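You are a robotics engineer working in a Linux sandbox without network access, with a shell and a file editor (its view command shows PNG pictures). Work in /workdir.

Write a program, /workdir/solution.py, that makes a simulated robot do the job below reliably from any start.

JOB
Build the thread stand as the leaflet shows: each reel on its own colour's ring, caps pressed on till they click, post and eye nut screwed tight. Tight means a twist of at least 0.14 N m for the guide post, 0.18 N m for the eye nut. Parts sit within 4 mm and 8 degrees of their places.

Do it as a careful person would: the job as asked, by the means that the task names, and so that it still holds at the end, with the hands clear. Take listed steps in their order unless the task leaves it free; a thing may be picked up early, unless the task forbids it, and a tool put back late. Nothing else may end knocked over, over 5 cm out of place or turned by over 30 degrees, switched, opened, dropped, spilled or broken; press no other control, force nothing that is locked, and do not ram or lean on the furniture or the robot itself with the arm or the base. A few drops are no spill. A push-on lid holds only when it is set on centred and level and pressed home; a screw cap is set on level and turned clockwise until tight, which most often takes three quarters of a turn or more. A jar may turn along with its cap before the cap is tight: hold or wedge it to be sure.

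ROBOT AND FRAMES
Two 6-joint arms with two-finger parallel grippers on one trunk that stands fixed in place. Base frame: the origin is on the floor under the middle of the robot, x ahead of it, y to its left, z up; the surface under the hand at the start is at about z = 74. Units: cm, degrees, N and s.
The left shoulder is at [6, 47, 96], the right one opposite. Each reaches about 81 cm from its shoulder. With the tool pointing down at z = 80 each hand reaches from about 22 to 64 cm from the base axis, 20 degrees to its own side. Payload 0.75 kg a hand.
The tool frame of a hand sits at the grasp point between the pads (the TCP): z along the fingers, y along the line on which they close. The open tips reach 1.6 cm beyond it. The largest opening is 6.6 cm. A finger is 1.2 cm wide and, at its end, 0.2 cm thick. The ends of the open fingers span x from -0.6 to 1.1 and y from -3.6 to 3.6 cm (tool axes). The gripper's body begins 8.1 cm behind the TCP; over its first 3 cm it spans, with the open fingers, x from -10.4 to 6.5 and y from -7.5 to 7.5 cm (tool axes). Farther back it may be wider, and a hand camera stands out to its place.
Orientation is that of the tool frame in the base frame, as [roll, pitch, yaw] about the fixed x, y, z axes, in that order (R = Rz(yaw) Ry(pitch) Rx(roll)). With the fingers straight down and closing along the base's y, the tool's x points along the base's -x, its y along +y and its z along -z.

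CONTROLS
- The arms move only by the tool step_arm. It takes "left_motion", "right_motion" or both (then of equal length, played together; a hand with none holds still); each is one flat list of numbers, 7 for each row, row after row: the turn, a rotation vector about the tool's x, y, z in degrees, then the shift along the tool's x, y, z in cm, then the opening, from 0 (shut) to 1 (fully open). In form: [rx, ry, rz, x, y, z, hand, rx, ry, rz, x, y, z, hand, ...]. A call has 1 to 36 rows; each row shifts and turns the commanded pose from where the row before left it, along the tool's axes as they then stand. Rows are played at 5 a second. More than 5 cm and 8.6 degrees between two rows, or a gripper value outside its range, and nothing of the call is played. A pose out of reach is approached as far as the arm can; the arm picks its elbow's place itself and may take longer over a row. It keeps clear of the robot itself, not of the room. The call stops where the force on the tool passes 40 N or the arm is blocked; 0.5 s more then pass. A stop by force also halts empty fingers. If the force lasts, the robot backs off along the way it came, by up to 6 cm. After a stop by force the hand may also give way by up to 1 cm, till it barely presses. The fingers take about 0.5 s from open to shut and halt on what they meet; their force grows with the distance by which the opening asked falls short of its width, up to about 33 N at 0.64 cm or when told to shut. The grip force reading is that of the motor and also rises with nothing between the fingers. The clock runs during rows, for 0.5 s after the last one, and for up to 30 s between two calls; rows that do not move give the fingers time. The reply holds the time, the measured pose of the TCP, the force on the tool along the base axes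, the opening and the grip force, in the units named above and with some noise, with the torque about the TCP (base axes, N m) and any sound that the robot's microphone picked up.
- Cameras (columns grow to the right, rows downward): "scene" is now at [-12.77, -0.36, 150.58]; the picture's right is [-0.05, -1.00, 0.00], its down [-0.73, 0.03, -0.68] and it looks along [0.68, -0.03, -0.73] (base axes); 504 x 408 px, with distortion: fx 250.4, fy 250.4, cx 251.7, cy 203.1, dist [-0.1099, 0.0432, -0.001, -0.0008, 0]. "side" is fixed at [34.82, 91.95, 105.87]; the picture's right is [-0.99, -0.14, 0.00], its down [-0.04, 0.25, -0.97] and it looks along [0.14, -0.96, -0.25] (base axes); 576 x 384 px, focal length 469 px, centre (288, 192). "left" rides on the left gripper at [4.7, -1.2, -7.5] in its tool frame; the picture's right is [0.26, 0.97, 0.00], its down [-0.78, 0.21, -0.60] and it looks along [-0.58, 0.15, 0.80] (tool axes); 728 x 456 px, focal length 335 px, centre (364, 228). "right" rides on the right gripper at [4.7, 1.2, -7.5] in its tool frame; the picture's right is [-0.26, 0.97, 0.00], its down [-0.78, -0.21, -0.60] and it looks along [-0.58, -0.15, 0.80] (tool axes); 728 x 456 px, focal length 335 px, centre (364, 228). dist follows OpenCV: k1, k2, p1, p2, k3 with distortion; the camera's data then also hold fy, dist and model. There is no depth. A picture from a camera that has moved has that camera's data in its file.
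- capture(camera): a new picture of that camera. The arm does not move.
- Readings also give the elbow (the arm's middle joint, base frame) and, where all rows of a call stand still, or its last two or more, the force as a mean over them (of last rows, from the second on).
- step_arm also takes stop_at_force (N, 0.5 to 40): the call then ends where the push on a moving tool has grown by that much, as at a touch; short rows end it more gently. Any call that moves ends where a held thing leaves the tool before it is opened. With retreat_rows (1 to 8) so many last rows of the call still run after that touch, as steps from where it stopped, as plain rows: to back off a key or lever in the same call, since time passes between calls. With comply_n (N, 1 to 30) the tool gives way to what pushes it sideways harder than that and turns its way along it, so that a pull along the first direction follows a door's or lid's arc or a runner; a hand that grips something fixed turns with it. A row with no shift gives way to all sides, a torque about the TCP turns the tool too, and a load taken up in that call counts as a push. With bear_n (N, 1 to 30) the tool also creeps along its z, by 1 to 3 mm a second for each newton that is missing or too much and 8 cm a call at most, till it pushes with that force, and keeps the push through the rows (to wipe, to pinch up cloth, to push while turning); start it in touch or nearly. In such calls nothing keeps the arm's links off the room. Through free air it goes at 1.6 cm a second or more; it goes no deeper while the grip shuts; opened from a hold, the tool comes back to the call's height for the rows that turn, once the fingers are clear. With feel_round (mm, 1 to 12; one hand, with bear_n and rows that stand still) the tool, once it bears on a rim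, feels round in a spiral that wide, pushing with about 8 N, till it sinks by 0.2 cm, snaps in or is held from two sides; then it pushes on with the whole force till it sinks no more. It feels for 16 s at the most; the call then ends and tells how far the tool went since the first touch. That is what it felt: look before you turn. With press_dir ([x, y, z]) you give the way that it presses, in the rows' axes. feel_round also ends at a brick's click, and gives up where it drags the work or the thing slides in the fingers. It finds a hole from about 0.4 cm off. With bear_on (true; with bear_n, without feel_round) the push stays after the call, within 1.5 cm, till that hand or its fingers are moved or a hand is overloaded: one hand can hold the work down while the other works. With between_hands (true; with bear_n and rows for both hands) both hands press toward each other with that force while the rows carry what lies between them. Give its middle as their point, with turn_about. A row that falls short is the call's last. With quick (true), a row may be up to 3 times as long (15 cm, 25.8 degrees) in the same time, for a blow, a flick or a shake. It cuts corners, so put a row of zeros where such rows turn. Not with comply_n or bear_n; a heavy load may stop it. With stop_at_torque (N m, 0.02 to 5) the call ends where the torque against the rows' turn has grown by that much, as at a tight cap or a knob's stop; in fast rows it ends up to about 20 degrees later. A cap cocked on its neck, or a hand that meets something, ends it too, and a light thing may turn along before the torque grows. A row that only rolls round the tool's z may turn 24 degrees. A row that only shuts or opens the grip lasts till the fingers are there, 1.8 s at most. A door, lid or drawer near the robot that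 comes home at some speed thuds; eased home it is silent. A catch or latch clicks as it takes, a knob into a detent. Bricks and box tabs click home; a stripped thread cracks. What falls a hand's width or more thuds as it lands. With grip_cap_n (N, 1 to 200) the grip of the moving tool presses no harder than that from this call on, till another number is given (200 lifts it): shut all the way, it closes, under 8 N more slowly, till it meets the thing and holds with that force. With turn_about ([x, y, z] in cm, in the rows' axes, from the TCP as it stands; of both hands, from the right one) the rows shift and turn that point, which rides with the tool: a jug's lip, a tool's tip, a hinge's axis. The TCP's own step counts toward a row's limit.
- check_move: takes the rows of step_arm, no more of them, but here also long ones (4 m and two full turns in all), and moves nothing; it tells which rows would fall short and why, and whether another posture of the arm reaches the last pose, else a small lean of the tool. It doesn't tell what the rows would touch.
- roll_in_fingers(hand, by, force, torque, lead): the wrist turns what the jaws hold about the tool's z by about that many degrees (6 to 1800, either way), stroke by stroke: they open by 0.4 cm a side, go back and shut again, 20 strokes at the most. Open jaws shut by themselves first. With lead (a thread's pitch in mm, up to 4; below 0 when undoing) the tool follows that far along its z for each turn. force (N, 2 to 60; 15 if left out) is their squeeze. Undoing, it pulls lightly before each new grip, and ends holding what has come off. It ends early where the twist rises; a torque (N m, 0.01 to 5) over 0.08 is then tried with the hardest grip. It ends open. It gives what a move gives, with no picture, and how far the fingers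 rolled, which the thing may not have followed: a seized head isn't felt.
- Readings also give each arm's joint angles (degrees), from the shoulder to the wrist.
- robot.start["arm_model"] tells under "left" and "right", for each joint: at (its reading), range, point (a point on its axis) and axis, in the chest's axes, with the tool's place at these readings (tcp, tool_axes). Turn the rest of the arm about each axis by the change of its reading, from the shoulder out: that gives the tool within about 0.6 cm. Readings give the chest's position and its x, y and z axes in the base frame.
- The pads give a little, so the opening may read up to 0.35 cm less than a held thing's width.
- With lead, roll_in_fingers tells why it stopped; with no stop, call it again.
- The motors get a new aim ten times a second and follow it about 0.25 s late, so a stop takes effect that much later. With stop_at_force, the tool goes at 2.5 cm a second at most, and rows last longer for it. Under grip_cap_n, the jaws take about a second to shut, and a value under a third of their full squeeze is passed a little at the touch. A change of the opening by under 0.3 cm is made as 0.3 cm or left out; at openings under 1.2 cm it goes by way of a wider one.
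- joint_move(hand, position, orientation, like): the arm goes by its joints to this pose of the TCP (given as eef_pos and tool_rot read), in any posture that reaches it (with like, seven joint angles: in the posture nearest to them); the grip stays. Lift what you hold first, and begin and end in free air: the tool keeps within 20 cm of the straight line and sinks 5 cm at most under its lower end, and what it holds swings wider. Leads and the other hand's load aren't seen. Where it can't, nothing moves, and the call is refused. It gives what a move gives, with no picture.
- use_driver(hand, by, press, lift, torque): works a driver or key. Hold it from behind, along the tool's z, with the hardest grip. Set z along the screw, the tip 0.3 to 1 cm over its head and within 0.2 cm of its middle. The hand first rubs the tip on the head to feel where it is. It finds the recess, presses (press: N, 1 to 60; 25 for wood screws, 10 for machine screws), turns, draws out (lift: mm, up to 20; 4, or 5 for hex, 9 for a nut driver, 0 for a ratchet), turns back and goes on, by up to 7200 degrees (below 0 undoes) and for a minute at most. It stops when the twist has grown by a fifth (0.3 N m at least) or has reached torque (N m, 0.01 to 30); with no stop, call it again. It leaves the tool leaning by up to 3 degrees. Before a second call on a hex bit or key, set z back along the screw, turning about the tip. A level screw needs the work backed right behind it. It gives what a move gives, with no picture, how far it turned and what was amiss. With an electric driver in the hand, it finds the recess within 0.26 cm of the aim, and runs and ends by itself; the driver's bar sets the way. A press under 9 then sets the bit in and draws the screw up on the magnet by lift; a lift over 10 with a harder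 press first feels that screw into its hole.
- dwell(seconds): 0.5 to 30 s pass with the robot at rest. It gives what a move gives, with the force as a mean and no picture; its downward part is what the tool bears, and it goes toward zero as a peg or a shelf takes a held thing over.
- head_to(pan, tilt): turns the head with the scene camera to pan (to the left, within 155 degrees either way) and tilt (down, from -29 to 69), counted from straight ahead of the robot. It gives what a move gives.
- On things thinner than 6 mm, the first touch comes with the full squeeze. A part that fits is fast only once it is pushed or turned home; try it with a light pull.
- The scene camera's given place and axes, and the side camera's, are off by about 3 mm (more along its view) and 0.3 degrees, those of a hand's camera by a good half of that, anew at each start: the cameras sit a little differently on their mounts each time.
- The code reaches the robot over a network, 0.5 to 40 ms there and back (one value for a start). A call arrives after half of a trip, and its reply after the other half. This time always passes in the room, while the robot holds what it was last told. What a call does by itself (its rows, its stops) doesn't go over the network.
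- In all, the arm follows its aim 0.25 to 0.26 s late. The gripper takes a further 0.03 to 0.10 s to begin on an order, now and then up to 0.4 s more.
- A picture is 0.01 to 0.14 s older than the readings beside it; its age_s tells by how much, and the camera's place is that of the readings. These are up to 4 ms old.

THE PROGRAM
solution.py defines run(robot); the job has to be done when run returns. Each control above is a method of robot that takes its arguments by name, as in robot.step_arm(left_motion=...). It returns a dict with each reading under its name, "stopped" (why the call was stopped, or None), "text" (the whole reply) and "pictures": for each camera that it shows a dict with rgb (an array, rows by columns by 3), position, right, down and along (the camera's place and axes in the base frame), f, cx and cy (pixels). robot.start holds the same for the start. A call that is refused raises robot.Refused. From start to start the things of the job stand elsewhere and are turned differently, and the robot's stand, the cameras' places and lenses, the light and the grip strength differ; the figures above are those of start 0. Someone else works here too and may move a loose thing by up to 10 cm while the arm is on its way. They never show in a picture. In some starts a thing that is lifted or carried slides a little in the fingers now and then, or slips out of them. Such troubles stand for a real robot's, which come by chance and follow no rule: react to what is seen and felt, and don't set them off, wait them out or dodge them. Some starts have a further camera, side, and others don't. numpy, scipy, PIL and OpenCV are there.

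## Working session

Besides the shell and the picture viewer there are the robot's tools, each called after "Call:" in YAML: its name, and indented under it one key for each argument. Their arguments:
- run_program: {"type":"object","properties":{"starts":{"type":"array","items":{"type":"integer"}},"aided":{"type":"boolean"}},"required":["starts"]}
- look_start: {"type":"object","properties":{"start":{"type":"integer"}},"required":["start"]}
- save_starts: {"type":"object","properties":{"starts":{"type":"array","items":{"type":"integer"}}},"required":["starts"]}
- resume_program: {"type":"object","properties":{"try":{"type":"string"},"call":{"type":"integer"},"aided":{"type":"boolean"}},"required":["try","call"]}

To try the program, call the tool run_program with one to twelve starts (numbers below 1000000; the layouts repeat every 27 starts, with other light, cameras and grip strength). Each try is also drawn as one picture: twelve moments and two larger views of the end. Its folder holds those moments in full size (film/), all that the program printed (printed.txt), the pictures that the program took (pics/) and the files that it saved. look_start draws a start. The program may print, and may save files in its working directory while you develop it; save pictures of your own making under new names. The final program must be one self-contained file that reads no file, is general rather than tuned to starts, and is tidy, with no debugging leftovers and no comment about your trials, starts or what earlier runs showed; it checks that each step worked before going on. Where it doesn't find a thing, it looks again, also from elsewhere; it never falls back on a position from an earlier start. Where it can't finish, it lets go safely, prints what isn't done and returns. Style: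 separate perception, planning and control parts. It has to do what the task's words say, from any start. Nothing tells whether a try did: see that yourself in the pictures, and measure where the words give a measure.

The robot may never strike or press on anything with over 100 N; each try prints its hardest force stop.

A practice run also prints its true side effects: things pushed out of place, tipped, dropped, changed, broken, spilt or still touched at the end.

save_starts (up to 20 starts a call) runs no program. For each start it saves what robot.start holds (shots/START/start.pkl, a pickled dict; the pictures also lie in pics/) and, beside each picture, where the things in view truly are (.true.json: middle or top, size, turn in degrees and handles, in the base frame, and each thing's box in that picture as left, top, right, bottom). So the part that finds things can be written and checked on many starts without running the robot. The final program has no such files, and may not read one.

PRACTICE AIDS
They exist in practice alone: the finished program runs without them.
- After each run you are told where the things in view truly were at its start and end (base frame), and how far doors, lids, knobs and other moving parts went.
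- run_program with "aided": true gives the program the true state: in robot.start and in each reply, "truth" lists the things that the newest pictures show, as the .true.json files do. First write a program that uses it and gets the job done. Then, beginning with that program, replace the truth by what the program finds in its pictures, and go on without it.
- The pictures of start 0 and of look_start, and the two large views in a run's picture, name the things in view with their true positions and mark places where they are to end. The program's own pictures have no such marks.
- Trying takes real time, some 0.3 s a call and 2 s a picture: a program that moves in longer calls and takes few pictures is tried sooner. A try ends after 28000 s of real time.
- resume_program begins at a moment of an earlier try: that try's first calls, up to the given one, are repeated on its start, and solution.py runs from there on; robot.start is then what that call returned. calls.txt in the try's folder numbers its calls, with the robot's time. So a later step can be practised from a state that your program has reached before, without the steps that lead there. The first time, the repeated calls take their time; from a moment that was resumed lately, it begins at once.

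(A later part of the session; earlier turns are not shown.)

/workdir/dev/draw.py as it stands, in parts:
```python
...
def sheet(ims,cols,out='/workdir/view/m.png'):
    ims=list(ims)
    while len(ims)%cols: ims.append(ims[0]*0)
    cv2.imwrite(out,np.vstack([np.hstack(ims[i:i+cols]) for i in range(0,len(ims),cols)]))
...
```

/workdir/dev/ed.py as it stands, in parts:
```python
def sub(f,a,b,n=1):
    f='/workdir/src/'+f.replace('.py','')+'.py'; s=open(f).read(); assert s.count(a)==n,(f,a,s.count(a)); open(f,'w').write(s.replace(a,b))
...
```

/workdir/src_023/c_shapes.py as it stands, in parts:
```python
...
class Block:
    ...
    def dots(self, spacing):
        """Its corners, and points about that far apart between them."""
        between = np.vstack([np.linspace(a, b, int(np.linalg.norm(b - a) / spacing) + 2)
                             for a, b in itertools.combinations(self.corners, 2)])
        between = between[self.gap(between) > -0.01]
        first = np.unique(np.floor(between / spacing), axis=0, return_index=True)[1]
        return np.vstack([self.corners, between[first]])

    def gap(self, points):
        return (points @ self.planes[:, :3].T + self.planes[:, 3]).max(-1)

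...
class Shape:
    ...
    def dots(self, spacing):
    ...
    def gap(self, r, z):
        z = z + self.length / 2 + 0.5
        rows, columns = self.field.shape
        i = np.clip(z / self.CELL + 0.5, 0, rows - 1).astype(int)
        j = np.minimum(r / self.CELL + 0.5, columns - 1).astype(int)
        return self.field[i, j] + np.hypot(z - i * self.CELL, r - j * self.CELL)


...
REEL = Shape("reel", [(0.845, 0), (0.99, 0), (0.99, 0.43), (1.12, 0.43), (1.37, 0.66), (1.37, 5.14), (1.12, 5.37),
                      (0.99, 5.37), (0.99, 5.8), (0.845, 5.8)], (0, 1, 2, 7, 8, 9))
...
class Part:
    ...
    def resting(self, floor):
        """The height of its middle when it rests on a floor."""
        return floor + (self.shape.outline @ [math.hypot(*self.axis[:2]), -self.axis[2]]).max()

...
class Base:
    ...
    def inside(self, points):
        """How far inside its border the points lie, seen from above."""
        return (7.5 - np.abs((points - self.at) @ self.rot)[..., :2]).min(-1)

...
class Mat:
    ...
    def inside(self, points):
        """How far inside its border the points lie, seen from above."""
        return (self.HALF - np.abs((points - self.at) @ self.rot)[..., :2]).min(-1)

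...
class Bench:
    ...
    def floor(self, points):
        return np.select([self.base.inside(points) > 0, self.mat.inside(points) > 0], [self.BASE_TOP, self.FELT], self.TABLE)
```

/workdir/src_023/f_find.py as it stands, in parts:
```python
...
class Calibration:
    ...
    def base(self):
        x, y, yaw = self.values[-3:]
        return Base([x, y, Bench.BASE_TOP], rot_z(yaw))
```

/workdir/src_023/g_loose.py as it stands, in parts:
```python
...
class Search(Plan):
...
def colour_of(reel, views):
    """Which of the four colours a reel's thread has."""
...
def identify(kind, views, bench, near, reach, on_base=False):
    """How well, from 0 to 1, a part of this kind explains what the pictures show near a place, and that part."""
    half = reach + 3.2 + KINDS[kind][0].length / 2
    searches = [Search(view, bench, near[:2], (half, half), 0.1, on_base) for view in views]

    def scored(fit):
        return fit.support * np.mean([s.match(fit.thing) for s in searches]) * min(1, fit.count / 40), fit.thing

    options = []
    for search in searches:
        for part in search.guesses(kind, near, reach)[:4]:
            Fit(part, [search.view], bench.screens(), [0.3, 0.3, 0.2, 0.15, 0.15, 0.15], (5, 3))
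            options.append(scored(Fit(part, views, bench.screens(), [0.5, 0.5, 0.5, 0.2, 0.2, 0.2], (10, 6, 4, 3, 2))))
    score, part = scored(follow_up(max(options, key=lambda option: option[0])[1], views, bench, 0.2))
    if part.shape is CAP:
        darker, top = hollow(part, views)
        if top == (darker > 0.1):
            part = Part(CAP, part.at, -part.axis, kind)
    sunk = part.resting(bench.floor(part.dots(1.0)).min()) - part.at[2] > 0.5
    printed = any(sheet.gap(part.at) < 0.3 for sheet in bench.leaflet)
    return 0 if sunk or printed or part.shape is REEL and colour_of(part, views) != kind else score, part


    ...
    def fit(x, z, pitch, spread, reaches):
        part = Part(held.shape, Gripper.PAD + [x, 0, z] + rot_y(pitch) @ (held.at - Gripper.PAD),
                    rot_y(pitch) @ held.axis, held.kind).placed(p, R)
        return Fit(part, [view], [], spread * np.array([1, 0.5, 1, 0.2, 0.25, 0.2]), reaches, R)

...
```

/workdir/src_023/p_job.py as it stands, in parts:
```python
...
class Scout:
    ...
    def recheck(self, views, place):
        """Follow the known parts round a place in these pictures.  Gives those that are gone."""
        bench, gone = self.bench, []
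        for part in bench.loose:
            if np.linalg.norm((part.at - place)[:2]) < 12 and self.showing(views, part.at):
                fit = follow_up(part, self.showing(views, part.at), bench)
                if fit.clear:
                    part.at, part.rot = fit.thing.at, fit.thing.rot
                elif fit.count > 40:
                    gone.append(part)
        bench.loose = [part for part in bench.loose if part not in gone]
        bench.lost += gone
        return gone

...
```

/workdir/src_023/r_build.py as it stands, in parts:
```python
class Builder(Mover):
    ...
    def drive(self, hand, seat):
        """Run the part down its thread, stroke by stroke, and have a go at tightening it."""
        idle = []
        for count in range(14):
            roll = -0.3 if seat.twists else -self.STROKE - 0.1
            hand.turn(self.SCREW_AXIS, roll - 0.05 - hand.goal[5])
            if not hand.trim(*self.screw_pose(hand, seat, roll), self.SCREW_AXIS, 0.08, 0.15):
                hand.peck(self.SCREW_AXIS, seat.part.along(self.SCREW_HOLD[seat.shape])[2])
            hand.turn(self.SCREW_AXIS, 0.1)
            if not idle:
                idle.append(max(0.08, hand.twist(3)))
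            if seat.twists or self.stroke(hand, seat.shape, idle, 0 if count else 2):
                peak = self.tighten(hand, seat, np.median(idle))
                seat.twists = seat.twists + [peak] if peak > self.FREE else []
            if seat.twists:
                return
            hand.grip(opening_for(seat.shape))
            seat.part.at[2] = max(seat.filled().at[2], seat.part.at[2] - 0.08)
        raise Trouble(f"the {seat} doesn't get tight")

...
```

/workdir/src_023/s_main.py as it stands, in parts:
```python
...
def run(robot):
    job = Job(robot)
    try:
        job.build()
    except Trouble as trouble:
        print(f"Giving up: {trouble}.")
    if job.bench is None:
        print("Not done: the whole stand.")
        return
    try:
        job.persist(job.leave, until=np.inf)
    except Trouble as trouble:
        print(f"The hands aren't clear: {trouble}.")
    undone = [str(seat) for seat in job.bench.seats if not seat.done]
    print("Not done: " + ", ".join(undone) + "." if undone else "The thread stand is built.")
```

```bash
cd /workdir; cat src/c_shapes.py
```

```text
# =============================================================================
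# Shapes
# =============================================================================

class Block:
    """A convex solid given by its corners."""

    def __init__(self, corners, planes=None):
        self.corners = np.asarray(corners, float)
        if planes is None:
            planes = np.unique(ConvexHull(self.corners).equations.round(5), axis=0)
        self.planes = planes

    @classmethod
    def box(cls, x, y, z):
        return cls(list(itertools.product(x, y, z)))

    def placed(self, at, rot):
        normals = self.planes[:, :3] @ rot.T
        return Block(at + self.corners @ rot.T, np.c_[normals, self.planes[:, 3] - normals @ at])

    @functools.lru_cache(64)
    def dots(self, spacing):
        """Its corners, and points about that far apart between them."""
        between = np.vstack([np.linspace(a, b, int(np.linalg.norm(b - a) / spacing) + 2)
                             for a, b in itertools.combinations(self.corners, 2)])
        between = between[self.gap(between) > -0.01]
        first = np.unique(np.floor(between / spacing), axis=0, return_index=True)[1]
        return np.vstack([self.corners, between[first]])

    def gap(self, points):
        return (points @ self.planes[:, :3].T + self.planes[:, 3]).max(-1)

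    def hides(self, points, eye):
        """Does it stand between each point and the eye?"""
        near = points @ self.planes[:, :3].T + self.planes[:, 3] - 0.05
        far = self.planes[:, :3] @ eye + self.planes[:, 3] - 0.05
        cross = near / np.where(np.abs(near - far) < 1e-9, 1e-9, near - far)
        enter = np.where((near > 0) & (far <= 0), cross, 0).max(1)
        leave = np.where((near <= 0) & (far > 0), cross, 1).min(1)
        return (enter < leave) & ~((near > 0) & (far > 0)).any(1)


class Shape:
    """A turned solid.  Its outline (radius, height) runs from the underside round
    the outside to the top; `creases` names the corners that show as lines.  `ring` gives
    the middle's height, the radius and the wire's radius of a ring that stands on its top."""

    CELL = 0.02

    def __init__(self, name, outline, creases, ring=None):
        self.name = name
        outline = np.array(outline, float)
        self.length = sum(ring) if ring else outline[:, 1].max()
        self.ring = ring and (ring[0] - self.length / 2, *ring[1:])
        self.radius = outline[:, 0].max()
        self.outline = outline - [0, self.length / 2]
        self.creases = creases
        step = np.roll(outline, -1, 0) - outline
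        self.normals = unit(np.c_[step[:, 1], -step[:, 0]])
        size = np.ceil(np.array([self.radius + 0.5, self.length + 1]) / self.CELL).astype(int)
        solid = np.zeros(size[::-1], np.uint8)
        cv2.fillPoly(solid, [np.round((outline + [0, 0.5]) / self.CELL).astype(np.int32)], 1)
        self.field = self.CELL * (cv2.distanceTransform(1 - solid, cv2.DIST_L2, 5)
                                  - cv2.distanceTransform(solid, cv2.DIST_L2, 5))

    @functools.cache
    def dots(self, spacing):
        hull = self.outline
        if self.ring:
            arc = np.linspace(0.5, np.pi, 6)
            hull = np.vstack([hull[:-1], [0, self.ring[0]] + sum(self.ring[1:]) * np.c_[np.sin(arc), -np.cos(arc)]])
        rims = np.vstack([np.linspace(a, b, int(np.linalg.norm(b - a) / spacing) + 2)[1:]
                          for a, b in zip(hull, hull[1:])])
        return np.vstack([circle(r, z, int(2 * np.pi * r / spacing) + 1)[0] for r, z in rims])

    def gap(self, r, z):
        z = z + self.length / 2 + 0.5
        rows, columns = self.field.shape
        i = np.clip(z / self.CELL + 0.5, 0, rows - 1).astype(int)
        j = np.minimum(r / self.CELL + 0.5, columns - 1).astype(int)
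        return self.field[i, j] + np.hypot(z - i * self.CELL, r - j * self.CELL)


SPINDLE = Shape("spindle", [(0, 0), (0.4, 0), (0.49, 0.12), (0.49, 1.45), (0.71, 1.45), (0.71, 6.66), (0.43, 7.45),
                            (0.285, 7.45), (0.285, 8.14), (0.16, 8.3), (0, 8.3)], (4, 6, 7))
REEL = Shape("reel", [(0.845, 0), (0.99, 0), (0.99, 0.43), (1.12, 0.43), (1.37, 0.66), (1.37, 5.14), (1.12, 5.37),
                      (0.99, 5.37), (0.99, 5.8), (0.845, 5.8)], (0, 1, 2, 7, 8, 9))
CAP = Shape("cap", [(0, 0), (1.2, 0), (1.245, 0.06), (1.245, 1.0), (1.215, 1.1), (0, 1.1)], (1, 4))
DISC = Shape("disc", [(0.34, 0), (1.7, 0), (1.82, 0.14), (1.82, 0.66), (1.63, 0.89), (0.48, 0.9), (0.34, 0.73)],
             (1, 3, 4, 5, 6))
NUT = Shape("nut", [(0, 0), (1.17, 0), (1.24, 0.11), (1.24, 1.13), (1.16, 1.25), (1.0, 1.25), (0.52, 1.5), (0, 1.56)],
            (1, 3, 4, 5), ring=(2.27, 0.69, 0.14))
POST = Shape("post", [(0, 0), (0.895, 0), (0.895, 1.4), (0.49, 1.85), (0.49, 10.7), (1.26, 10.7), (1.26, 13.42),
                      (1.1, 13.53), (0.275, 13.53), (0.275, 15.1), (0.19, 15.2), (0, 15.2)], (1, 2, 5, 6, 8))
STUD = Shape("stud", [(0, 0), (0.39, 0), (0.39, 0.9), (0.28, 1.1), (0, 1.1)], (1, 3))


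def circle(radius, height, count):
    """Points of a circle round the z axis and its tangents there."""
    a = (np.arange(count) + 0.5) * 2 * np.pi / count
    c, s = np.cos(a), np.sin(a)
    return np.c_[radius * c, radius * s, np.full(count, height)], np.c_[-s, c, 0 * a]


def border(corners):
    """Points of the sides of a polygon, and the sides' directions there."""
    sides = np.roll(corners, -1, 0) - corners
    points = corners[:, None] + np.linspace(0.03, 0.97, 50)[:, None] * sides[:, None]
    return points.reshape(-1, 3), np.repeat(unit(sides), 50, 0)


class Part:
    """A shape at a place; `at` is its middle and the z of `rot` its axis."""

    def __init__(self, shape, at, axis=UP, kind=None):
        self.shape, self.kind = shape, kind
        self.at = np.array(at, float)
        self.rot = frame_about(unit(np.array(axis, float)))

    @property
    def axis(self):
        return self.rot[:, 2]

    def along(self, height):
        """The point of its axis that far from its lower end."""
        return self.at + (height - self.shape.length / 2) * self.axis

    def resting(self, floor):
        """The height of its middle when it rests on a floor."""
        return floor + (self.shape.outline @ [math.hypot(*self.axis[:2]), -self.axis[2]]).max()

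    def placed(self, at, rot):
        return Part(self.shape, at + rot @ self.at, rot @ self.axis, self.kind)

    def overlaps(self, other):
        core = min(self.shape.radius, self.shape.length / 2, other.shape.radius)
        return np.linalg.norm(self.at - other.at) < 1.5 * core or other.gap(self.dots(1.0)).min() < -0.4

    def dots(self, spacing):
        """Points about that far apart all over it."""
        return self.at + self.shape.dots(spacing) @ self.rot.T

    def gap(self, points, ring=True):
        x, y, z = ((points - self.at) @ self.rot).T
        gap = self.shape.gap(np.hypot(x, y), z)
        if ring and self.shape.ring:
            height, radius, wire = self.shape.ring
            gap = np.minimum(gap, np.hypot(np.hypot(x, z - height) - radius, y) - wire)
        return gap

    def hides(self, points, eye, ring=True):
        rays = unit(eye - points)
        reach = math.hypot(self.shape.radius, self.shape.length / 2)
        nearest = np.einsum("ij,ij->i", self.at - points, rays)
        hidden = np.zeros(len(points), bool)
        close = np.square(self.at - points).sum(1) - np.maximum(nearest, 0) ** 2 < reach ** 2
        if close.any():
            points, rays, travel = points[close], rays[close], np.maximum(nearest[close] - reach, 0.1)
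            for least in 0.1 * (reach / 0.4) ** (np.arange(16) / 15):
                gap = self.gap(points + travel[:, None] * rays, ring)
                hidden[close] |= gap < -0.015
                travel += np.maximum(gap, least)
        return hidden

    def ring_lines(self, eye, spacing, spin=np.eye(3)):
        """Points of the outlines of its ring, with the part spun about its axis, and their directions."""
        height, radius, wire = self.shape.ring
        count = int(np.clip(2 * np.pi * radius / spacing, 8, 24))
        p, t = (v[:, [0, 2, 1]] @ (self.rot @ spin).T for v in circle(radius, 0, count))
        p += self.at + height * self.axis
        aside = wire * unit(np.cross(t, eye - p))
        return np.vstack([p + aside, p - aside]), np.vstack([t, t])

    def lines(self, eye, spacing):
        """Points of the lines that it shows to an eye, and the lines' directions."""
        shape = self.shape
        e = self.rot.T @ (eye - self.at)
        off, toward = max(math.hypot(e[0], e[1]), 1e-6), math.atan2(e[1], e[0])
        points, tangents = [], []
        for i, (r, z) in enumerate(shape.outline):
            if r == 0:
                continue
            p, t = circle(r, z, int(np.clip(2 * np.pi * r / spacing, 10, 56)))
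            outward = p[:, :2] @ e[:2] / r - r
            (ar, az), (br, bz) = shape.normals[i - 1], shape.normals[i]
            before, after = ar * outward + az * (e[2] - z) > 0, br * outward + bz * (e[2] - z) > 0
            shown = (before & after) if i in shape.creases else np.zeros(len(p), bool)
            if ar * bz - az * br > 0:
                shown |= before != after
            points.append(p[shown])
            tangents.append(t[shown])
            r2, z2 = shape.outline[(i + 1) % len(shape.outline)]
            cosine = (r - bz * (e[2] - z) / br) / off if br > 0.3 else 2
            count = int(math.hypot(r2 - r, z2 - z) / spacing + 0.5)
            if abs(cosine) < 1 and count:
                share = (np.arange(count)[:, None] + 0.5) / count
                for a in (toward - math.acos(cosine), toward + math.acos(cosine)):
                    c, s = math.cos(a), math.sin(a)
                    step = np.array([(r2 - r) * c, (r2 - r) * s, z2 - z])
                    points.append([r * c, r * s, z] + share * step)
                    tangents.append(np.tile(unit(step), (count, 1)))
        points, tangents = self.at + np.vstack(points) @ self.rot.T, np.vstack(tangents) @ self.rot.T
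        if shape.ring:
            points, tangents = map(np.vstack, zip((points, tangents), self.ring_lines(eye, spacing)))
        shown = ~self.hides(points, eye)
        return points[shown], tangents[shown]


class Base:
    """The stand's base; `at` is the middle of its top."""

    COLOURS = ("green", "blue", "silver", "teal")
    HOLES = 4.21 * np.array([[1, 1, 0], [1, -1, 0], [-1, -1, 0], [-1, 1, 0]])
    RING = (1.565, 2.32)
    HEIGHT = 3.2
    BODY = Block.box((-7.5, 7.5), (-7.5, 7.5), (-HEIGHT, 0))

    def __init__(self, at, rot):
        self.at, self.rot = np.array(at, float), rot

    @property
    def yaw(self):
        return math.atan2(self.rot[1, 0], self.rot[0, 0])

    def hole(self, colour):
        return self.at + self.rot @ self.HOLES[self.COLOURS.index(colour)]

    def inside(self, points):
        """How far inside its border the points lie, seen from above."""
        return (7.5 - np.abs((points - self.at) @ self.rot)[..., :2]).min(-1)

    def solids(self):
        return [self.BODY.placed(self.at, self.rot), Part(STUD, self.at + STUD.length / 2 * UP)]

    def lines(self, eye, spacing):
        rings = [circle(r, 0, 36) for r in self.RING]
        points = np.vstack([hole + p for hole in self.HOLES for p, _ in rings])
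        tangents = np.vstack([t for _ in self.HOLES for _, t in rings])
        return self.at + points @ self.rot.T, tangents @ self.rot.T


class Mat:
    """The felted board that the kit comes on, with the spindles' rack and the post's
    peg; `at` is the middle of its top."""

    HALF = np.array([15.0, 35.0])
    THICK = 1.1
    BODY = Block.box((-HALF[0], HALF[0]), (-HALF[1], HALF[1]), (-THICK, 0))
    RACK = Block.box((5.5, 8.5), (11.5, 31.5), (0, 1.55))
    SPINDLES = np.array([[7, y, 0.1] for y in (14, 19, 24, 29)])
    PEG = np.array([7, -14, 0])

    def __init__(self, at, rot):
        self.at, self.rot = np.array(at, float), rot

    def solids(self):
        peg = Part(STUD, self.at + self.rot @ self.PEG + STUD.length / 2 * UP)
        return [self.BODY.placed(self.at, self.rot), self.RACK.placed(self.at, self.rot), peg]

    def inside(self, points):
        """How far inside its border the points lie, seen from above."""
        return (self.HALF - np.abs((points - self.at) @ self.rot)[..., :2]).min(-1)

    def lines(self, eye, spacing):
        points, tangents = border(np.array([[1, 1, 0], [1, -1, 0], [-1, -1, 0], [-1, 1, 0]]) * np.r_[self.HALF - 0.25, 0])
        return self.at + points @ self.rot.T, tangents @ self.rot.T


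class Leaflet:
    """The sheet that leans back on its easel; `at` is the middle of its lower edge."""

    SHEET = np.array([[0, 21.1, 0], [0, -21.1, 0], [15, -21.1, 26], [15, 21.1, 26]])
    BODY = Block([(x, y, z) for x, z in ((-0.6, 0), (14, 27), (22, 27), (22, 0)) for y in (-21.6, 21.6)])

    def __init__(self, at, rot):
        self.at, self.rot = np.array(at, float), rot

    def solids(self):
        return [self.BODY.placed(self.at, self.rot)]

    def lines(self, eye, spacing):
        points, tangents = border(self.SHEET)
        return self.at + points @ self.rot.T, tangents @ self.rot.T


class Gripper:
    """The hand's solids in its tool frame."""

    WIDEST = 6.6
    PAD = np.array([0.35, 0.0, 1.5])       # where parts are taken, midway between the fingers' end edges
    BLADE = Block([(x, y, 1.5) for x in (-0.03, 0.97) for y in (0, 0.25)]
                  + [(x, y, -4.3) for x in (-1.0, 2.35) for y in (0.45, 2.5)])
    ROOT = Block([(x, y, -4.3) for x in (-1.0, 2.35) for y in (0.45, 2.5)] + [(3.25, y, -5.5) for y in (0.7, 3.5)]
                 + [(x, y, -8.1) for x in (-1.7, 3.25) for y in (0.7, 4.2)])
    BODY = [Block.box((-3, 2.5), (-7.5, 7.5), (-12, -8.1)), Block.box((-10.4, -2), (-4, 4), (-14, -8.1)),
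            Block.box((2.5, 6.5), (-3, 3), (-11, -7.2)), Block.box((-3.5, 3.5), (-3.5, 3.5), (-24, -11))]

    @staticmethod
    def on_pad(points):
        """How far inside the pads' outline the points lie."""
        x, back = points[..., 0], 1.5 - points[..., 2]
        return np.min([back, x + 0.15 + 0.17 * back, 0.97 + 0.24 * back - x, 2 - back], 0)

    @classmethod
    def fingers(cls, opening, blocks=(BLADE, ROOT)):
        return [block.placed(np.array([0, sign * opening / 2, 0]), np.diag([1.0, sign, 1]))
                for block in blocks for sign in (1, -1)]

    @classmethod
    @functools.cache
    def dots(cls, opening):
        """Points that stand for the blades, and sparser ones for the rest."""
        return (np.vstack([b.dots(0.7) for b in cls.fingers(opening, [cls.BLADE])]),
                np.vstack([b.dots(2.0) for b in cls.fingers(opening, [cls.ROOT]) + cls.BODY]))


def link(a, b, half):
    """A square bar from a to b."""
    return Block.box((-half, half), (-half, half), (-half, np.linalg.norm(b - a) + half)).placed(a, frame_about(unit(b - a)))


class Seat:
    """Where a part belongs: on the base, or on top of the part in the seat `host`."""

    DEPTH = {SPINDLE: 1.45, REEL: 6.85, CAP: 0.8, POST: 1.1, DISC: 1.67, NUT: 0.77}     # how far each goes in or on
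    PUSH = {SPINDLE: 14, REEL: 6, CAP: 28, POST: 4, DISC: 4, NUT: 4}                    # and under how many newtons

    def __init__(self, bench, kind, shape, colour=None, host=None):
        self.bench, self.kind, self.shape, self.colour, self.host = bench, kind, shape, colour, host
        self.depth, self.push = self.DEPTH[shape], self.PUSH[shape]
        self.part = None        # the part, once it is in or on
        self.done = False       # whether that is home and fast
        self.unsure = False     # whether a part has been at it since it was last inspected
        self.pressed = False    # whether that part was felt or heard to go in
        self.twists = []        # the highest twist of each go at tightening it
        self.holds = []         # the arms and the axes in their fingers that have been tried for it

    def __str__(self):
        return {SPINDLE: f"spindle in the {self.colour} ring", REEL: f"{self.colour} reel",
                CAP: f"cap on the {self.colour} reel", POST: "guide post", DISC: "tension disc", NUT: "eye nut"}[self.shape]

    def mouth(self):
        """Where the part's lower end first meets what takes it."""
        if self.host:
            return self.host.part.along(self.host.shape.length)
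        return self.bench.base.hole(self.colour) if self.colour else self.bench.base.at + STUD.length * UP

    def filled(self, lift=0.0):
        return Part(self.shape, self.mouth() + (self.shape.length / 2 - self.depth + lift) * UP, UP, self.kind)


class Bench:
    """What is known of the table top."""

    TABLE = 74.0
    FELT = TABLE + Mat.THICK
    BASE_TOP = FELT + Base.HEIGHT
    TRUNK = Block.box((-30, 18.5), (-80, 80), (60, 83.5))
    CLUTTER = Block.box((20, 75), (-60, 60), (TABLE, FELT + 2))
    WALLS = [Block.box((-45, 55), y, (0, 100)) for y in ((67, 72), (-72, -67))]     # at the table's ends, in the mat's frame

    def __init__(self, mat, base, leaflet):
        self.mat, self.base, self.leaflet = mat, base, leaflet
        self.loose = []
        self.lost = []          # parts as they last were before they went missing
        far_first = sorted(Base.COLOURS, key=lambda colour: -base.hole(colour)[0])
        spindles = [Seat(self, "spindle", SPINDLE, colour) for colour in far_first]
        post = Seat(self, "post", POST)
        self.steps = [spindles, [Seat(self, s.colour, REEL, s.colour, s) for s in spindles],
                      [Seat(self, "cap", CAP, s.colour, s) for s in spindles],
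                      [post], [Seat(self, "disc", DISC, host=post)], [Seat(self, "nut", NUT, host=post)]]
        self.seats = sum(self.steps, [])

    def stocked(self):
        """The spindles in their rack and the post on its peg, as the kit comes."""
        feet = [(SPINDLE, foot) for foot in Mat.SPINDLES] + [(POST, Mat.PEG)]
        return [Part(shape, self.mat.at + self.mat.rot @ foot + shape.length / 2 * UP, UP, shape.name) for shape, foot in feet]

    def missing(self):
        """The kinds of which more are needed than are known to lie about."""
        needed = collections.Counter(seat.kind for seat in self.seats if not seat.part)
        return list(needed - collections.Counter(part.kind for part in self.loose))

    def move_base(self, base):
        turn = base.rot @ self.base.rot.T
        for seat in self.seats:
            if seat.part:
                seat.part = seat.part.placed(base.at - turn @ self.base.at, turn)
        self.base = base

    def mounted(self):
        return [seat.part for seat in self.seats if seat.part]

    def parts(self):
        return self.loose + self.mounted()

    def add(self, part):
        """Note a loose part that has been found."""
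        self.loose.append(part)
        self.settle()

    def settle(self):
        """Forget the losses that have been made good."""
        self.lost = [part for part in self.lost if part.kind in self.missing()]

    def screens(self, *without):
        """What may hide a part.  The mat's board is left out, as parts may seem to lie a little in it."""
        fixed = [self.TRUNK, *self.leaflet, *self.mat.solids()[1:], *([] if self.base in without else self.base.solids())]
        return fixed + [part for part in self.parts() if part not in without]

    def solids(self, *without):
        return [block.placed(self.mat.at, self.mat.rot) for block in (Mat.BODY, *self.WALLS)] + self.screens(*without)

    def doubtful(self):
        """Solids that fill the space where parts may lie or stand unnoticed."""
        ghosts = [Block.box(*(part.at[:2, None] + [-11, 11]), (self.TABLE, self.FELT + part.shape.length)) for part in self.lost]
        return [self.CLUTTER, *ghosts]

    def may_hold(self, points):
        """Could parts lie there: round the mat, and behind the table's near edge?"""
        return (self.mat.inside(points) > -18) & ((points - self.mat.at) @ self.mat.rot[:, 0] > -Mat.HALF[0] - 5)

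    def floor(self, points):
        return np.select([self.base.inside(points) > 0, self.mat.inside(points) > 0], [self.BASE_TOP, self.FELT], self.TABLE)
```

```bash
cd /workdir; cat dev/ed.py; python - <<'E'
exec(open('dev/ed.py').read())
sub('src/r_build.py',"seat.twists = seat.twists + [peak] if peak > self.FREE else []","seat.twists = seat.twists + [peak] if peak > 1.5 * self.FREE else []")
sub('src/c_shapes.py',"""        return np.select([self.base.inside(points) > 0, self.mat.inside(points) > 0], [self.BASE_TOP, self.FELT], self.TABLE)
""","""        return np.select([self.base.inside(points) > 0, self.mat.inside(points) > 0], [self.BASE_TOP, self.FELT], self.TABLE)

    def is_sunk(self, part):
        \"\"\"Does a loose part seem to lie deeper than it can?\"\"\"
        return part.resting(self.floor(part.dots(1.0)).min()) - part.at[2] > 0.5
""")
sub('src/g_loose.py',"""    sunk = part.resting(bench.floor(part.dots(1.0)).min()) - part.at[2] > 0.5
    printed = any(sheet.gap(part.at) < 0.3 for sheet in bench.leaflet)
    return 0 if sunk or printed or part.shape is REEL and colour_of(part, views) != kind else score, part
""","""    printed = any(sheet.gap(part.at) < 0.3 for sheet in bench.leaflet)
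    return 0 if bench.is_sunk(part) or printed or part.shape is REEL and colour_of(part, views) != kind else score, part
""")
sub('src/p_job.py',"""                if fit.clear:
                    part.at, part.rot = fit.thing.at, fit.thing.rot
                elif fit.count > 40:
""","""                if fit.clear and not bench.is_sunk(fit.thing):
                    part.at, part.rot = fit.thing.at, fit.thing.rot
                elif not fit.clear and fit.count > 40:
""")
sub('src/s_main.py',"""    print("Not done: " + ", ".join(undone) + "." if undone else "The thread stand is built.")
""","""    twists = [f"the {seat} to {max(seat.twists):.2f} N m" for seat in job.bench.seats if seat.twists]
    if undone:
        print(f"Not done: {', '.join(undone)}.")
    else:
        print(f"The thread stand is built; screwed {' and '.join(twists)}.")
""")
E
python dev/lint.py; cat src/e_view.py src/f_find.py
```

```text
def sub(f,a,b,n=1):
    f='/workdir/src/'+f.replace('.py','')+'.py'; s=open(f).read(); assert s.count(a)==n,(f,a,s.count(a)); open(f,'w').write(s.replace(a,b))
def cut(f,a,b,new):
    f='/workdir/src/'+f.replace('.py','')+'.py'; s=open(f).read(); i=s.index(a); j=s.index(b,i) if b else len(s); open(f,'w').write(s[:i]+new+s[j:])
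undefined set()
unused {'run'}
unknown attrs set()
lines 2553 long []


# =============================================================================
# Perception
# =============================================================================

class View:
    """A picture without distortion, the place of its camera, and the robot's own
    solids that stand in it."""

    sharpness = 1.0

    def __init__(self, picture, at, rot, own=()):
        self.rgb, self.at, self.rot, self.own = picture["rgb"], at, rot, list(own)
        self.focal = picture["f"]
        self.centre = np.array([picture["cx"], picture["cy"]]) - 0.5
        if np.any(picture.get("dist", 0)):
            lens = np.array([[self.focal, 0, self.centre[0]], [0, picture["fy"], self.centre[1]], [0, 0, 1]])
            self.focal, self.centre = 2 * self.focal, 2 * self.centre
            ideal = np.array([[self.focal, 0, self.centre[0]], [0, self.focal, self.centre[1]], [0, 0, 1]])
            size = (2 * self.rgb.shape[1], 2 * self.rgb.shape[0])
            maps = cv2.initUndistortRectifyMap(lens, np.array(picture["dist"], float), None, ideal, size, cv2.CV_32FC1)
            self.rgb = cv2.remap(self.rgb, *maps, cv2.INTER_CUBIC)

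    def project(self, points):
        c = (points - self.at) @ self.rot
        return self.centre + self.focal * c[..., :2] / np.maximum(c[..., 2:], 0.1)

    def ray(self, pixel):
        d = (np.asarray(pixel, float) - self.centre) / self.focal
        return unit(np.concatenate([d, np.ones_like(d[..., :1])], -1)) @ self.rot.T

    def on_level(self, pixel, z):
        ray = self.ray(pixel)
        return self.at + ray * (z - self.at[2]) / ray[..., 2:]

    def sample(self, pixels):
        flat = pixels.reshape(len(pixels), -1, 2).astype(np.float32)
        colours = cv2.remap(self.rgb, flat, None, cv2.INTER_LINEAR, borderMode=cv2.BORDER_REPLICATE)
        return colours.reshape(*pixels.shape[:-1], 3).astype(np.float32)

    def shows(self, points, solids=(), border=3):
        """Which points lie in the picture with nothing in front of them."""
        pixels = self.project(points)
        shown = np.all((pixels > border) & (pixels < np.array(self.rgb.shape[1::-1]) - 1 - border), 1)
        for solid in [*self.own, *solids]:
            if shown.any():
                shown[shown] = ~solid.hides(points[shown], self.at)
        return shown

    def across(self, points, tangents, reach):
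        """Look across lines for edges, `reach` pixels to either side of each point.  Gives
        the edges' offsets and strengths, and the directions in which they are counted."""
        steps = np.arange(-reach - 1.5, reach + 1.6, 0.5)
        if not len(points):
            return np.zeros((0, len(steps) - 6)), np.zeros((0, len(steps) - 6)), np.zeros((0, 2))
        pixels = self.project(points)
        along = unit(self.project(points + 0.01 * tangents) - pixels + 1e-9)
        normal = along[:, ::-1] * [1, -1]
        profile = self.sample(pixels[:, None, None] + steps[:, None, None] * normal[:, None, None]
                              + np.arange(-1.5, 1.6)[:, None] * along[:, None, None]).mean(2)
        change = (profile[:, 4:] + profile[:, 3:-1] - profile[:, 1:-3] - profile[:, :-4]) / 3
        slope = np.linalg.norm(change, axis=2) / (4 + 0.045 * profile[:, 2:-2].mean(2)) / self.sharpness
        left, middle, right = slope[:, :-2], slope[:, 1:-1], slope[:, 2:]
        peak = (middle > left) & (middle >= right)
        offsets = steps[3:-3] + 0.25 * peak * (left - right) / np.minimum(left - 2 * middle + right, -1e-6)
        return offsets, peak * middle ** 3 / (middle ** 3 + 1), normal

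    def edges(self, thing, solids, reach):
        """How each point of a thing's lines moves with it, and the offsets and strengths of the edges near it."""
        points, tangents = thing.lines(self.at, 4 * np.linalg.norm(thing.at - self.at) / self.focal)
        shown = self.shows(points, solids)
        points = points[shown]
        offsets, strengths, normal = self.across(points, tangents[shown], reach)
        c = (points - self.at) @ self.rot
        push = np.c_[normal, -np.einsum("ij,ij->i", normal, c[:, :2]) / c[:, 2]] * self.focal / c[:, 2:] @ self.rot.T
        return np.c_[push, np.cross(points - thing.at, push)], offsets, strengths


class HandView(View):
    """A hand camera's picture, with the joint readings that it was taken at."""

    def __init__(self, picture, chain, q, width):
        super().__init__(picture, *chain.eye(q))
        self.chain, self.q, self.width = chain, q, width
        grey = self.rgb.mean(2, np.float32)
        fine, coarse = (np.hypot(*np.gradient(image)) for image in (grey, cv2.GaussianBlur(grey, (0, 0), 2)))
        bold = coarse >= np.percentile(coarse, 98)
        self.sharpness = np.clip(np.percentile(fine[bold], 80) / (2.8 * np.percentile(coarse[bold], 80) + 0.01), 0.6, 1.1)
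        self.update()

    def update(self):
        """Place the camera by what is now known of the arm."""
        self.at, self.rot = self.chain.eye(self.q)
        self.own = [finger.placed(*self.chain.pose(self.q)) for finger in Gripper.fingers(self.width)]
        return self


class Fit:
    """Moves a thing till its lines lie on the pictures' edges.  `spread` says how far
    it may shift and turn from where it was, along the axes `frame`."""

    NOISE = 1.0     # pixels; neighbouring points of a line err together

    def __init__(self, thing, views, solids, spread, reaches=(6, 3, 2), frame=np.eye(3)):
        axes = np.kron(np.eye(2), frame)
        prior = axes @ np.diag(1 / np.square(spread)) @ axes.T
        at, rot = thing.at.copy(), thing.rot.copy()
        for reach in reaches:
            if isinstance(thing, Part) and thing.shape.ring:
                spin = self.best_spin(thing, views, solids, reach)
                thing.rot, rot = thing.rot @ spin, rot @ spin
            moves, offsets, strengths = map(np.vstack, zip(*[v.edges(thing, solids, reach) for v in views]))
            gone = np.r_[thing.at - at, log_rot(thing.rot @ rot.T)]
            step = np.zeros(6)
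            for width in np.geomspace(reach / 2, max(0.6, reach / 5), 6):
                weights = strengths * np.exp(-0.5 * np.square((offsets - (moves @ step)[:, None]) / width))
                total = weights.sum(1) + 1e-9
                trust = total / (total + 0.25) / max(self.NOISE, width) ** 2
                self.information = moves.T @ (moves * trust[:, None])
                pull = moves.T @ (trust * (weights * offsets).sum(1) / total)
                step = np.linalg.solve(self.information + prior, pull - prior @ gone)
            thing.at, thing.rot = thing.at + step[:3], exp_rot(step[3:]) @ thing.rot
        near = strengths * np.exp(-0.5 * np.square((offsets - (moves @ step)[:, None]) / 0.8))
        self.thing, self.count = thing, len(moves)
        self.support = near.max(1).sum() / (self.count + 5)
        self.clear = self.support > 0.42 and self.count > 25     # whether the pictures show it there

    @staticmethod
    def best_spin(part, views, solids, reach):
        """The turn about its axis that lays a part's ring best on the edges."""
        spins = rot_z(np.radians(np.arange(-90, 90, 15) if reach > 3 else [-6, 0, 6]))
        total, count = np.zeros(len(spins)), 5
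        for view in views:
            rings = [part.ring_lines(view.at, 4 * np.linalg.norm(part.at - view.at) / view.focal, spin) for spin in spins]
            points, tangents = map(np.vstack, zip(*rings))
            shown = view.shows(points, solids) & ~part.hides(points, view.at, ring=False)
            offsets, strengths, _ = view.across(points, tangents, reach)
            near = (strengths * np.exp(-0.5 * np.square(offsets / (0.5 + reach / 4)))).max(1)
            total += (near * shown).reshape(len(spins), -1).sum(1)
            count += shown.reshape(len(spins), -1).sum(1)
        return spins[(total / count).argmax()]


class Plan:
    """A picture laid out flat on a level, as seen from above; rows run along x."""

    def __init__(self, view, centre, half, z, cell):
        self.view, self.cell = view, cell
        x, y = (c + np.arange(-int(h / cell), int(h / cell) + 1) * cell for c, h in zip(centre, half))
        self.points = np.stack(np.broadcast_arrays(x[:, None], y, z), -1)
        self.tone = np.log(view.sample(view.project(self.points)) + 8)

    def kernel(self, half):
        """Offsets (x, y) of the cells of a filter that reaches that far."""
        steps = np.arange(-int(half / self.cell), int(half / self.cell) + 1) * self.cell
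        return np.stack(np.meshgrid(steps, steps, indexing="ij"), -1)

    @staticmethod
    def contrast(image, inner, outer):
        kernel = (inner / inner.sum() - outer / outer.sum()).astype(np.float32)
        return cv2.filter2D(image, -1, kernel, borderType=cv2.BORDER_REPLICATE)

    def shifted(self, image, offset):
        move = np.array([[1, 0, -offset[1] / self.cell], [0, 1, -offset[0] / self.cell]])
        return cv2.warpAffine(image, move, image.shape[1::-1])

    def cells(self, points):
        """Row and column, not rounded, in which the picture shows each point."""
        eye, corner = self.view.at, self.points[0, 0]
        return (eye + (points - eye) * (eye[2] - corner[2]) / (eye[2] - points[:, 2:]) - corner)[:, :2] / self.cell

    def cover(self, dots, margin=0.0):
        """The cells that a solid with these points covers, and those within a margin of them."""
        dots = dots[dots[:, 2] < self.view.at[2] - 0.5]
        mask = np.zeros(self.points.shape[:2], np.uint8)
        if len(dots):
            cv2.fillConvexPoly(mask, cv2.convexHull(np.round(4 * self.cells(dots)[:, ::-1]).astype(np.int32)), 1, shift=2)
        return cv2.dilate(mask, np.ones((2 * round(margin / self.cell) + 1,) * 2)) > 0

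    def peak(self, image):
        cell = np.unravel_index(image.argmax(), image.shape)
        return image[cell], self.points[cell]


WORK_MIDDLE, WORK_HALF = (53, 0), (33, 62)
RING_TONES = np.array([[-0.22, 0.72, 0.03], [-0.45, 0.11, 1.15], [0.46, 0.75, 1.01], [-0.3, 0.6, 0.85]])


def find_base(view, centre, half, rises=(0,), yaws=np.radians(np.arange(0, 360, 4)), bench=None):
    """The base by its four rings, whose colours stand out from the wood round them.  What the
    bench has mounted on it is taken to hide as much of them as at its known place."""
    best = (0, None)
    for rise in rises:
        plan = Plan(view, centre, half, Bench.BASE_TOP + rise, 0.3)
        offsets = plan.kernel(3)
        r = np.linalg.norm(offsets, axis=-1)
        rings = []
        for colour, tone in zip(Base.COLOURS, RING_TONES):
            shown = np.ones(r.shape)
            for part in bench.mounted() if bench else ():
                points = bench.base.hole(colour) + np.c_[offsets.reshape(-1, 2), np.zeros(r.size)]
                shown[part.hides(points, view.at).reshape(r.shape)] = 0.01
            step = plan.contrast(plan.tone, shown * (r > 1.65) * (r < 2.25), shown * (r > 2.5) * (r < 3))
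            share = step @ tone / (tone @ tone)
            stray = np.linalg.norm(step - share[..., None] * tone, axis=-1) / np.linalg.norm(tone)
            rings.append(np.clip(share - stray, 0, 1).astype(np.float32))
        for yaw in yaws:
            found = [plan.shifted(ring, rot_z(yaw) @ hole) for ring, hole in zip(rings, Base.HOLES)]
            score, at = plan.peak(sum(np.sqrt(f) for f in found))
            if score > best[0]:
                best = (score, Base(at, rot_z(yaw)))
    return best[1] if best[0] > 1.7 else None


def find_mat(view):
    """The mat by its border, where grey felt meets the table's wood."""
    plan = Plan(view, WORK_MIDDLE, WORK_HALF, Bench.FELT, 0.5)
    grey = plan.tone[..., 2] - plan.tone[..., 0]
    grey = np.clip((grey - np.percentile(grey, 25)) / 0.3, 0, 1)
    offsets = plan.kernel(42)
    best = (0, None)
    for yaw in np.radians(np.arange(-30, 31, 1.5)):
        inside = (Mat.HALF - np.abs(offsets @ rot_z(yaw)[:2, :2])).min(-1)
        score, at = plan.peak(plan.contrast(grey, (inside > 0) & (inside < 2), (inside < 0) & (inside > -2)))
        if score > best[0]:
            best = (score, Mat(at, rot_z(yaw)))
    return best[1] if best[0] > 0.25 else None


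def find_leaflet(view, mat):
    """The leaflet's solids, by the big white patch that begins at its lower edge."""
    plan = Plan(view, WORK_MIDDLE, WORK_HALF, Bench.TABLE, 0.5)
    felt = np.median(plan.tone[mat.inside(plan.points) > 2], 0)
    tone = plan.tone - felt
    white = (tone[..., 0] - tone[..., 2] < 0.2) & (tone[..., 2] > 0.1) & (mat.inside(plan.points) < -1.5)
    white = cv2.morphologyEx((white & (plan.points[..., 0] > mat.at[0])).astype(np.uint8), cv2.MORPH_CLOSE, np.ones((3, 3)))
    white = cv2.morphologyEx(white, cv2.MORPH_OPEN, np.ones((3, 3)))
    _, labels, stats, _ = cv2.connectedComponentsWithStats(white)
    sheet = (white > 0) & (stats[labels, cv2.CC_STAT_AREA] * plan.cell ** 2 > 40)
    if sheet.sum() * plan.cell ** 2 < 200:
        return []
    columns = np.flatnonzero(sheet.any(0))
    edge = plan.points[sheet.argmax(0)[columns], columns]
    turns = rot_z(np.radians(np.arange(-40, 41)))
    depths = edge @ turns[..., 0].T
    turn = turns[(np.abs(depths - np.percentile(depths, 30, 0)) < 0.6).sum(0).argmax()]
    edge = edge @ turn
    front = np.percentile(edge[:, 0], 30)
    ends = edge[edge[:, 0] < front + 8, 1]
    leaflet = Leaflet(turn @ [front, (ends.min() + ends.max()) / 2, Bench.TABLE], turn)
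    Fit(leaflet, [view], [], [1, 2, 0.01, 0.001, 0.03, 0.04], (14, 9, 5, 3))
    return leaflet.solids()


class Calibration:
    """Learns how both arms differ from their readings, from what their cameras see of
    the base.  The base may have stood in several places."""

    ARM_SPREAD = np.r_[np.radians([2.5] * 6), [0.5] * 3, np.radians([0.25] * 2), [0.12] * 3, np.radians([0.2] * 3)]
    ARM_NOISE = np.diag(np.square([0.035] * 3 + [0.001] * 3))

    def __init__(self, chains):
        self.chains = chains
        self.sightings = {side: [] for side in chains}
        self.guess = np.zeros(34)
        self.spread = np.tile(self.ARM_SPREAD, 2)
        self.values = self.guess.copy()

    def add_place(self, base, spread):
        place = [*base.at[:2], base.yaw]
        self.guess, self.values = np.r_[self.guess, place], np.r_[self.values, place]
        self.spread = np.r_[self.spread, spread, spread, 0.03 * spread]

    def add(self, side, view, fit):
        axes = np.kron(np.eye(2), view.rot)
        doubt = np.linalg.inv(axes.T @ fit.information @ axes) + self.ARM_NOISE
        self.sightings[side].append((view.q, len(self.values) - 3, (fit.thing.at - view.at) @ view.rot,
                                     view.rot.T @ fit.thing.rot, np.linalg.cholesky(np.linalg.inv(doubt)).T))
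        self.values = least_squares(self.misses, self.values, x_scale=self.spread, loss="soft_l1", f_scale=3,
                                    max_nfev=12).x
        for chain, error in zip(self.chains.values(), self.values[:34].reshape(2, 17)):
            chain.error = error

    def misses(self, values):
        misses = [(values - self.guess) / self.spread]
        for (side, chain), error in zip(self.chains.items(), values[:34].reshape(2, 17)):
            if self.sightings[side]:
                q, place, at, rot, weight = map(np.array, zip(*self.sightings[side]))
                eye_at, eye_rot = chain.eye(q, error)
                base_at = np.c_[values[place], values[place + 1], np.full(len(q), Bench.BASE_TOP)]
                miss = np.c_[np.einsum("ni,nij->nj", base_at - eye_at, eye_rot) - at,
                             log_rot(inverse(eye_rot) @ rot_z(values[place + 2]) @ inverse(rot))]
                misses.append(np.einsum("nij,nj->ni", weight, miss).ravel())
        return np.concatenate(misses)

    @property
    def base(self):
        x, y, yaw = self.values[-3:]
        return Base([x, y, Bench.BASE_TOP], rot_z(yaw))Traceback (most recent call last):
  File "<stdin>", line 2, in <module>
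  File "<string>", line 2, in sub
FileNotFoundError: [Errno 2] No such file or directory: '/workdir/src/src/r_build.py'
```

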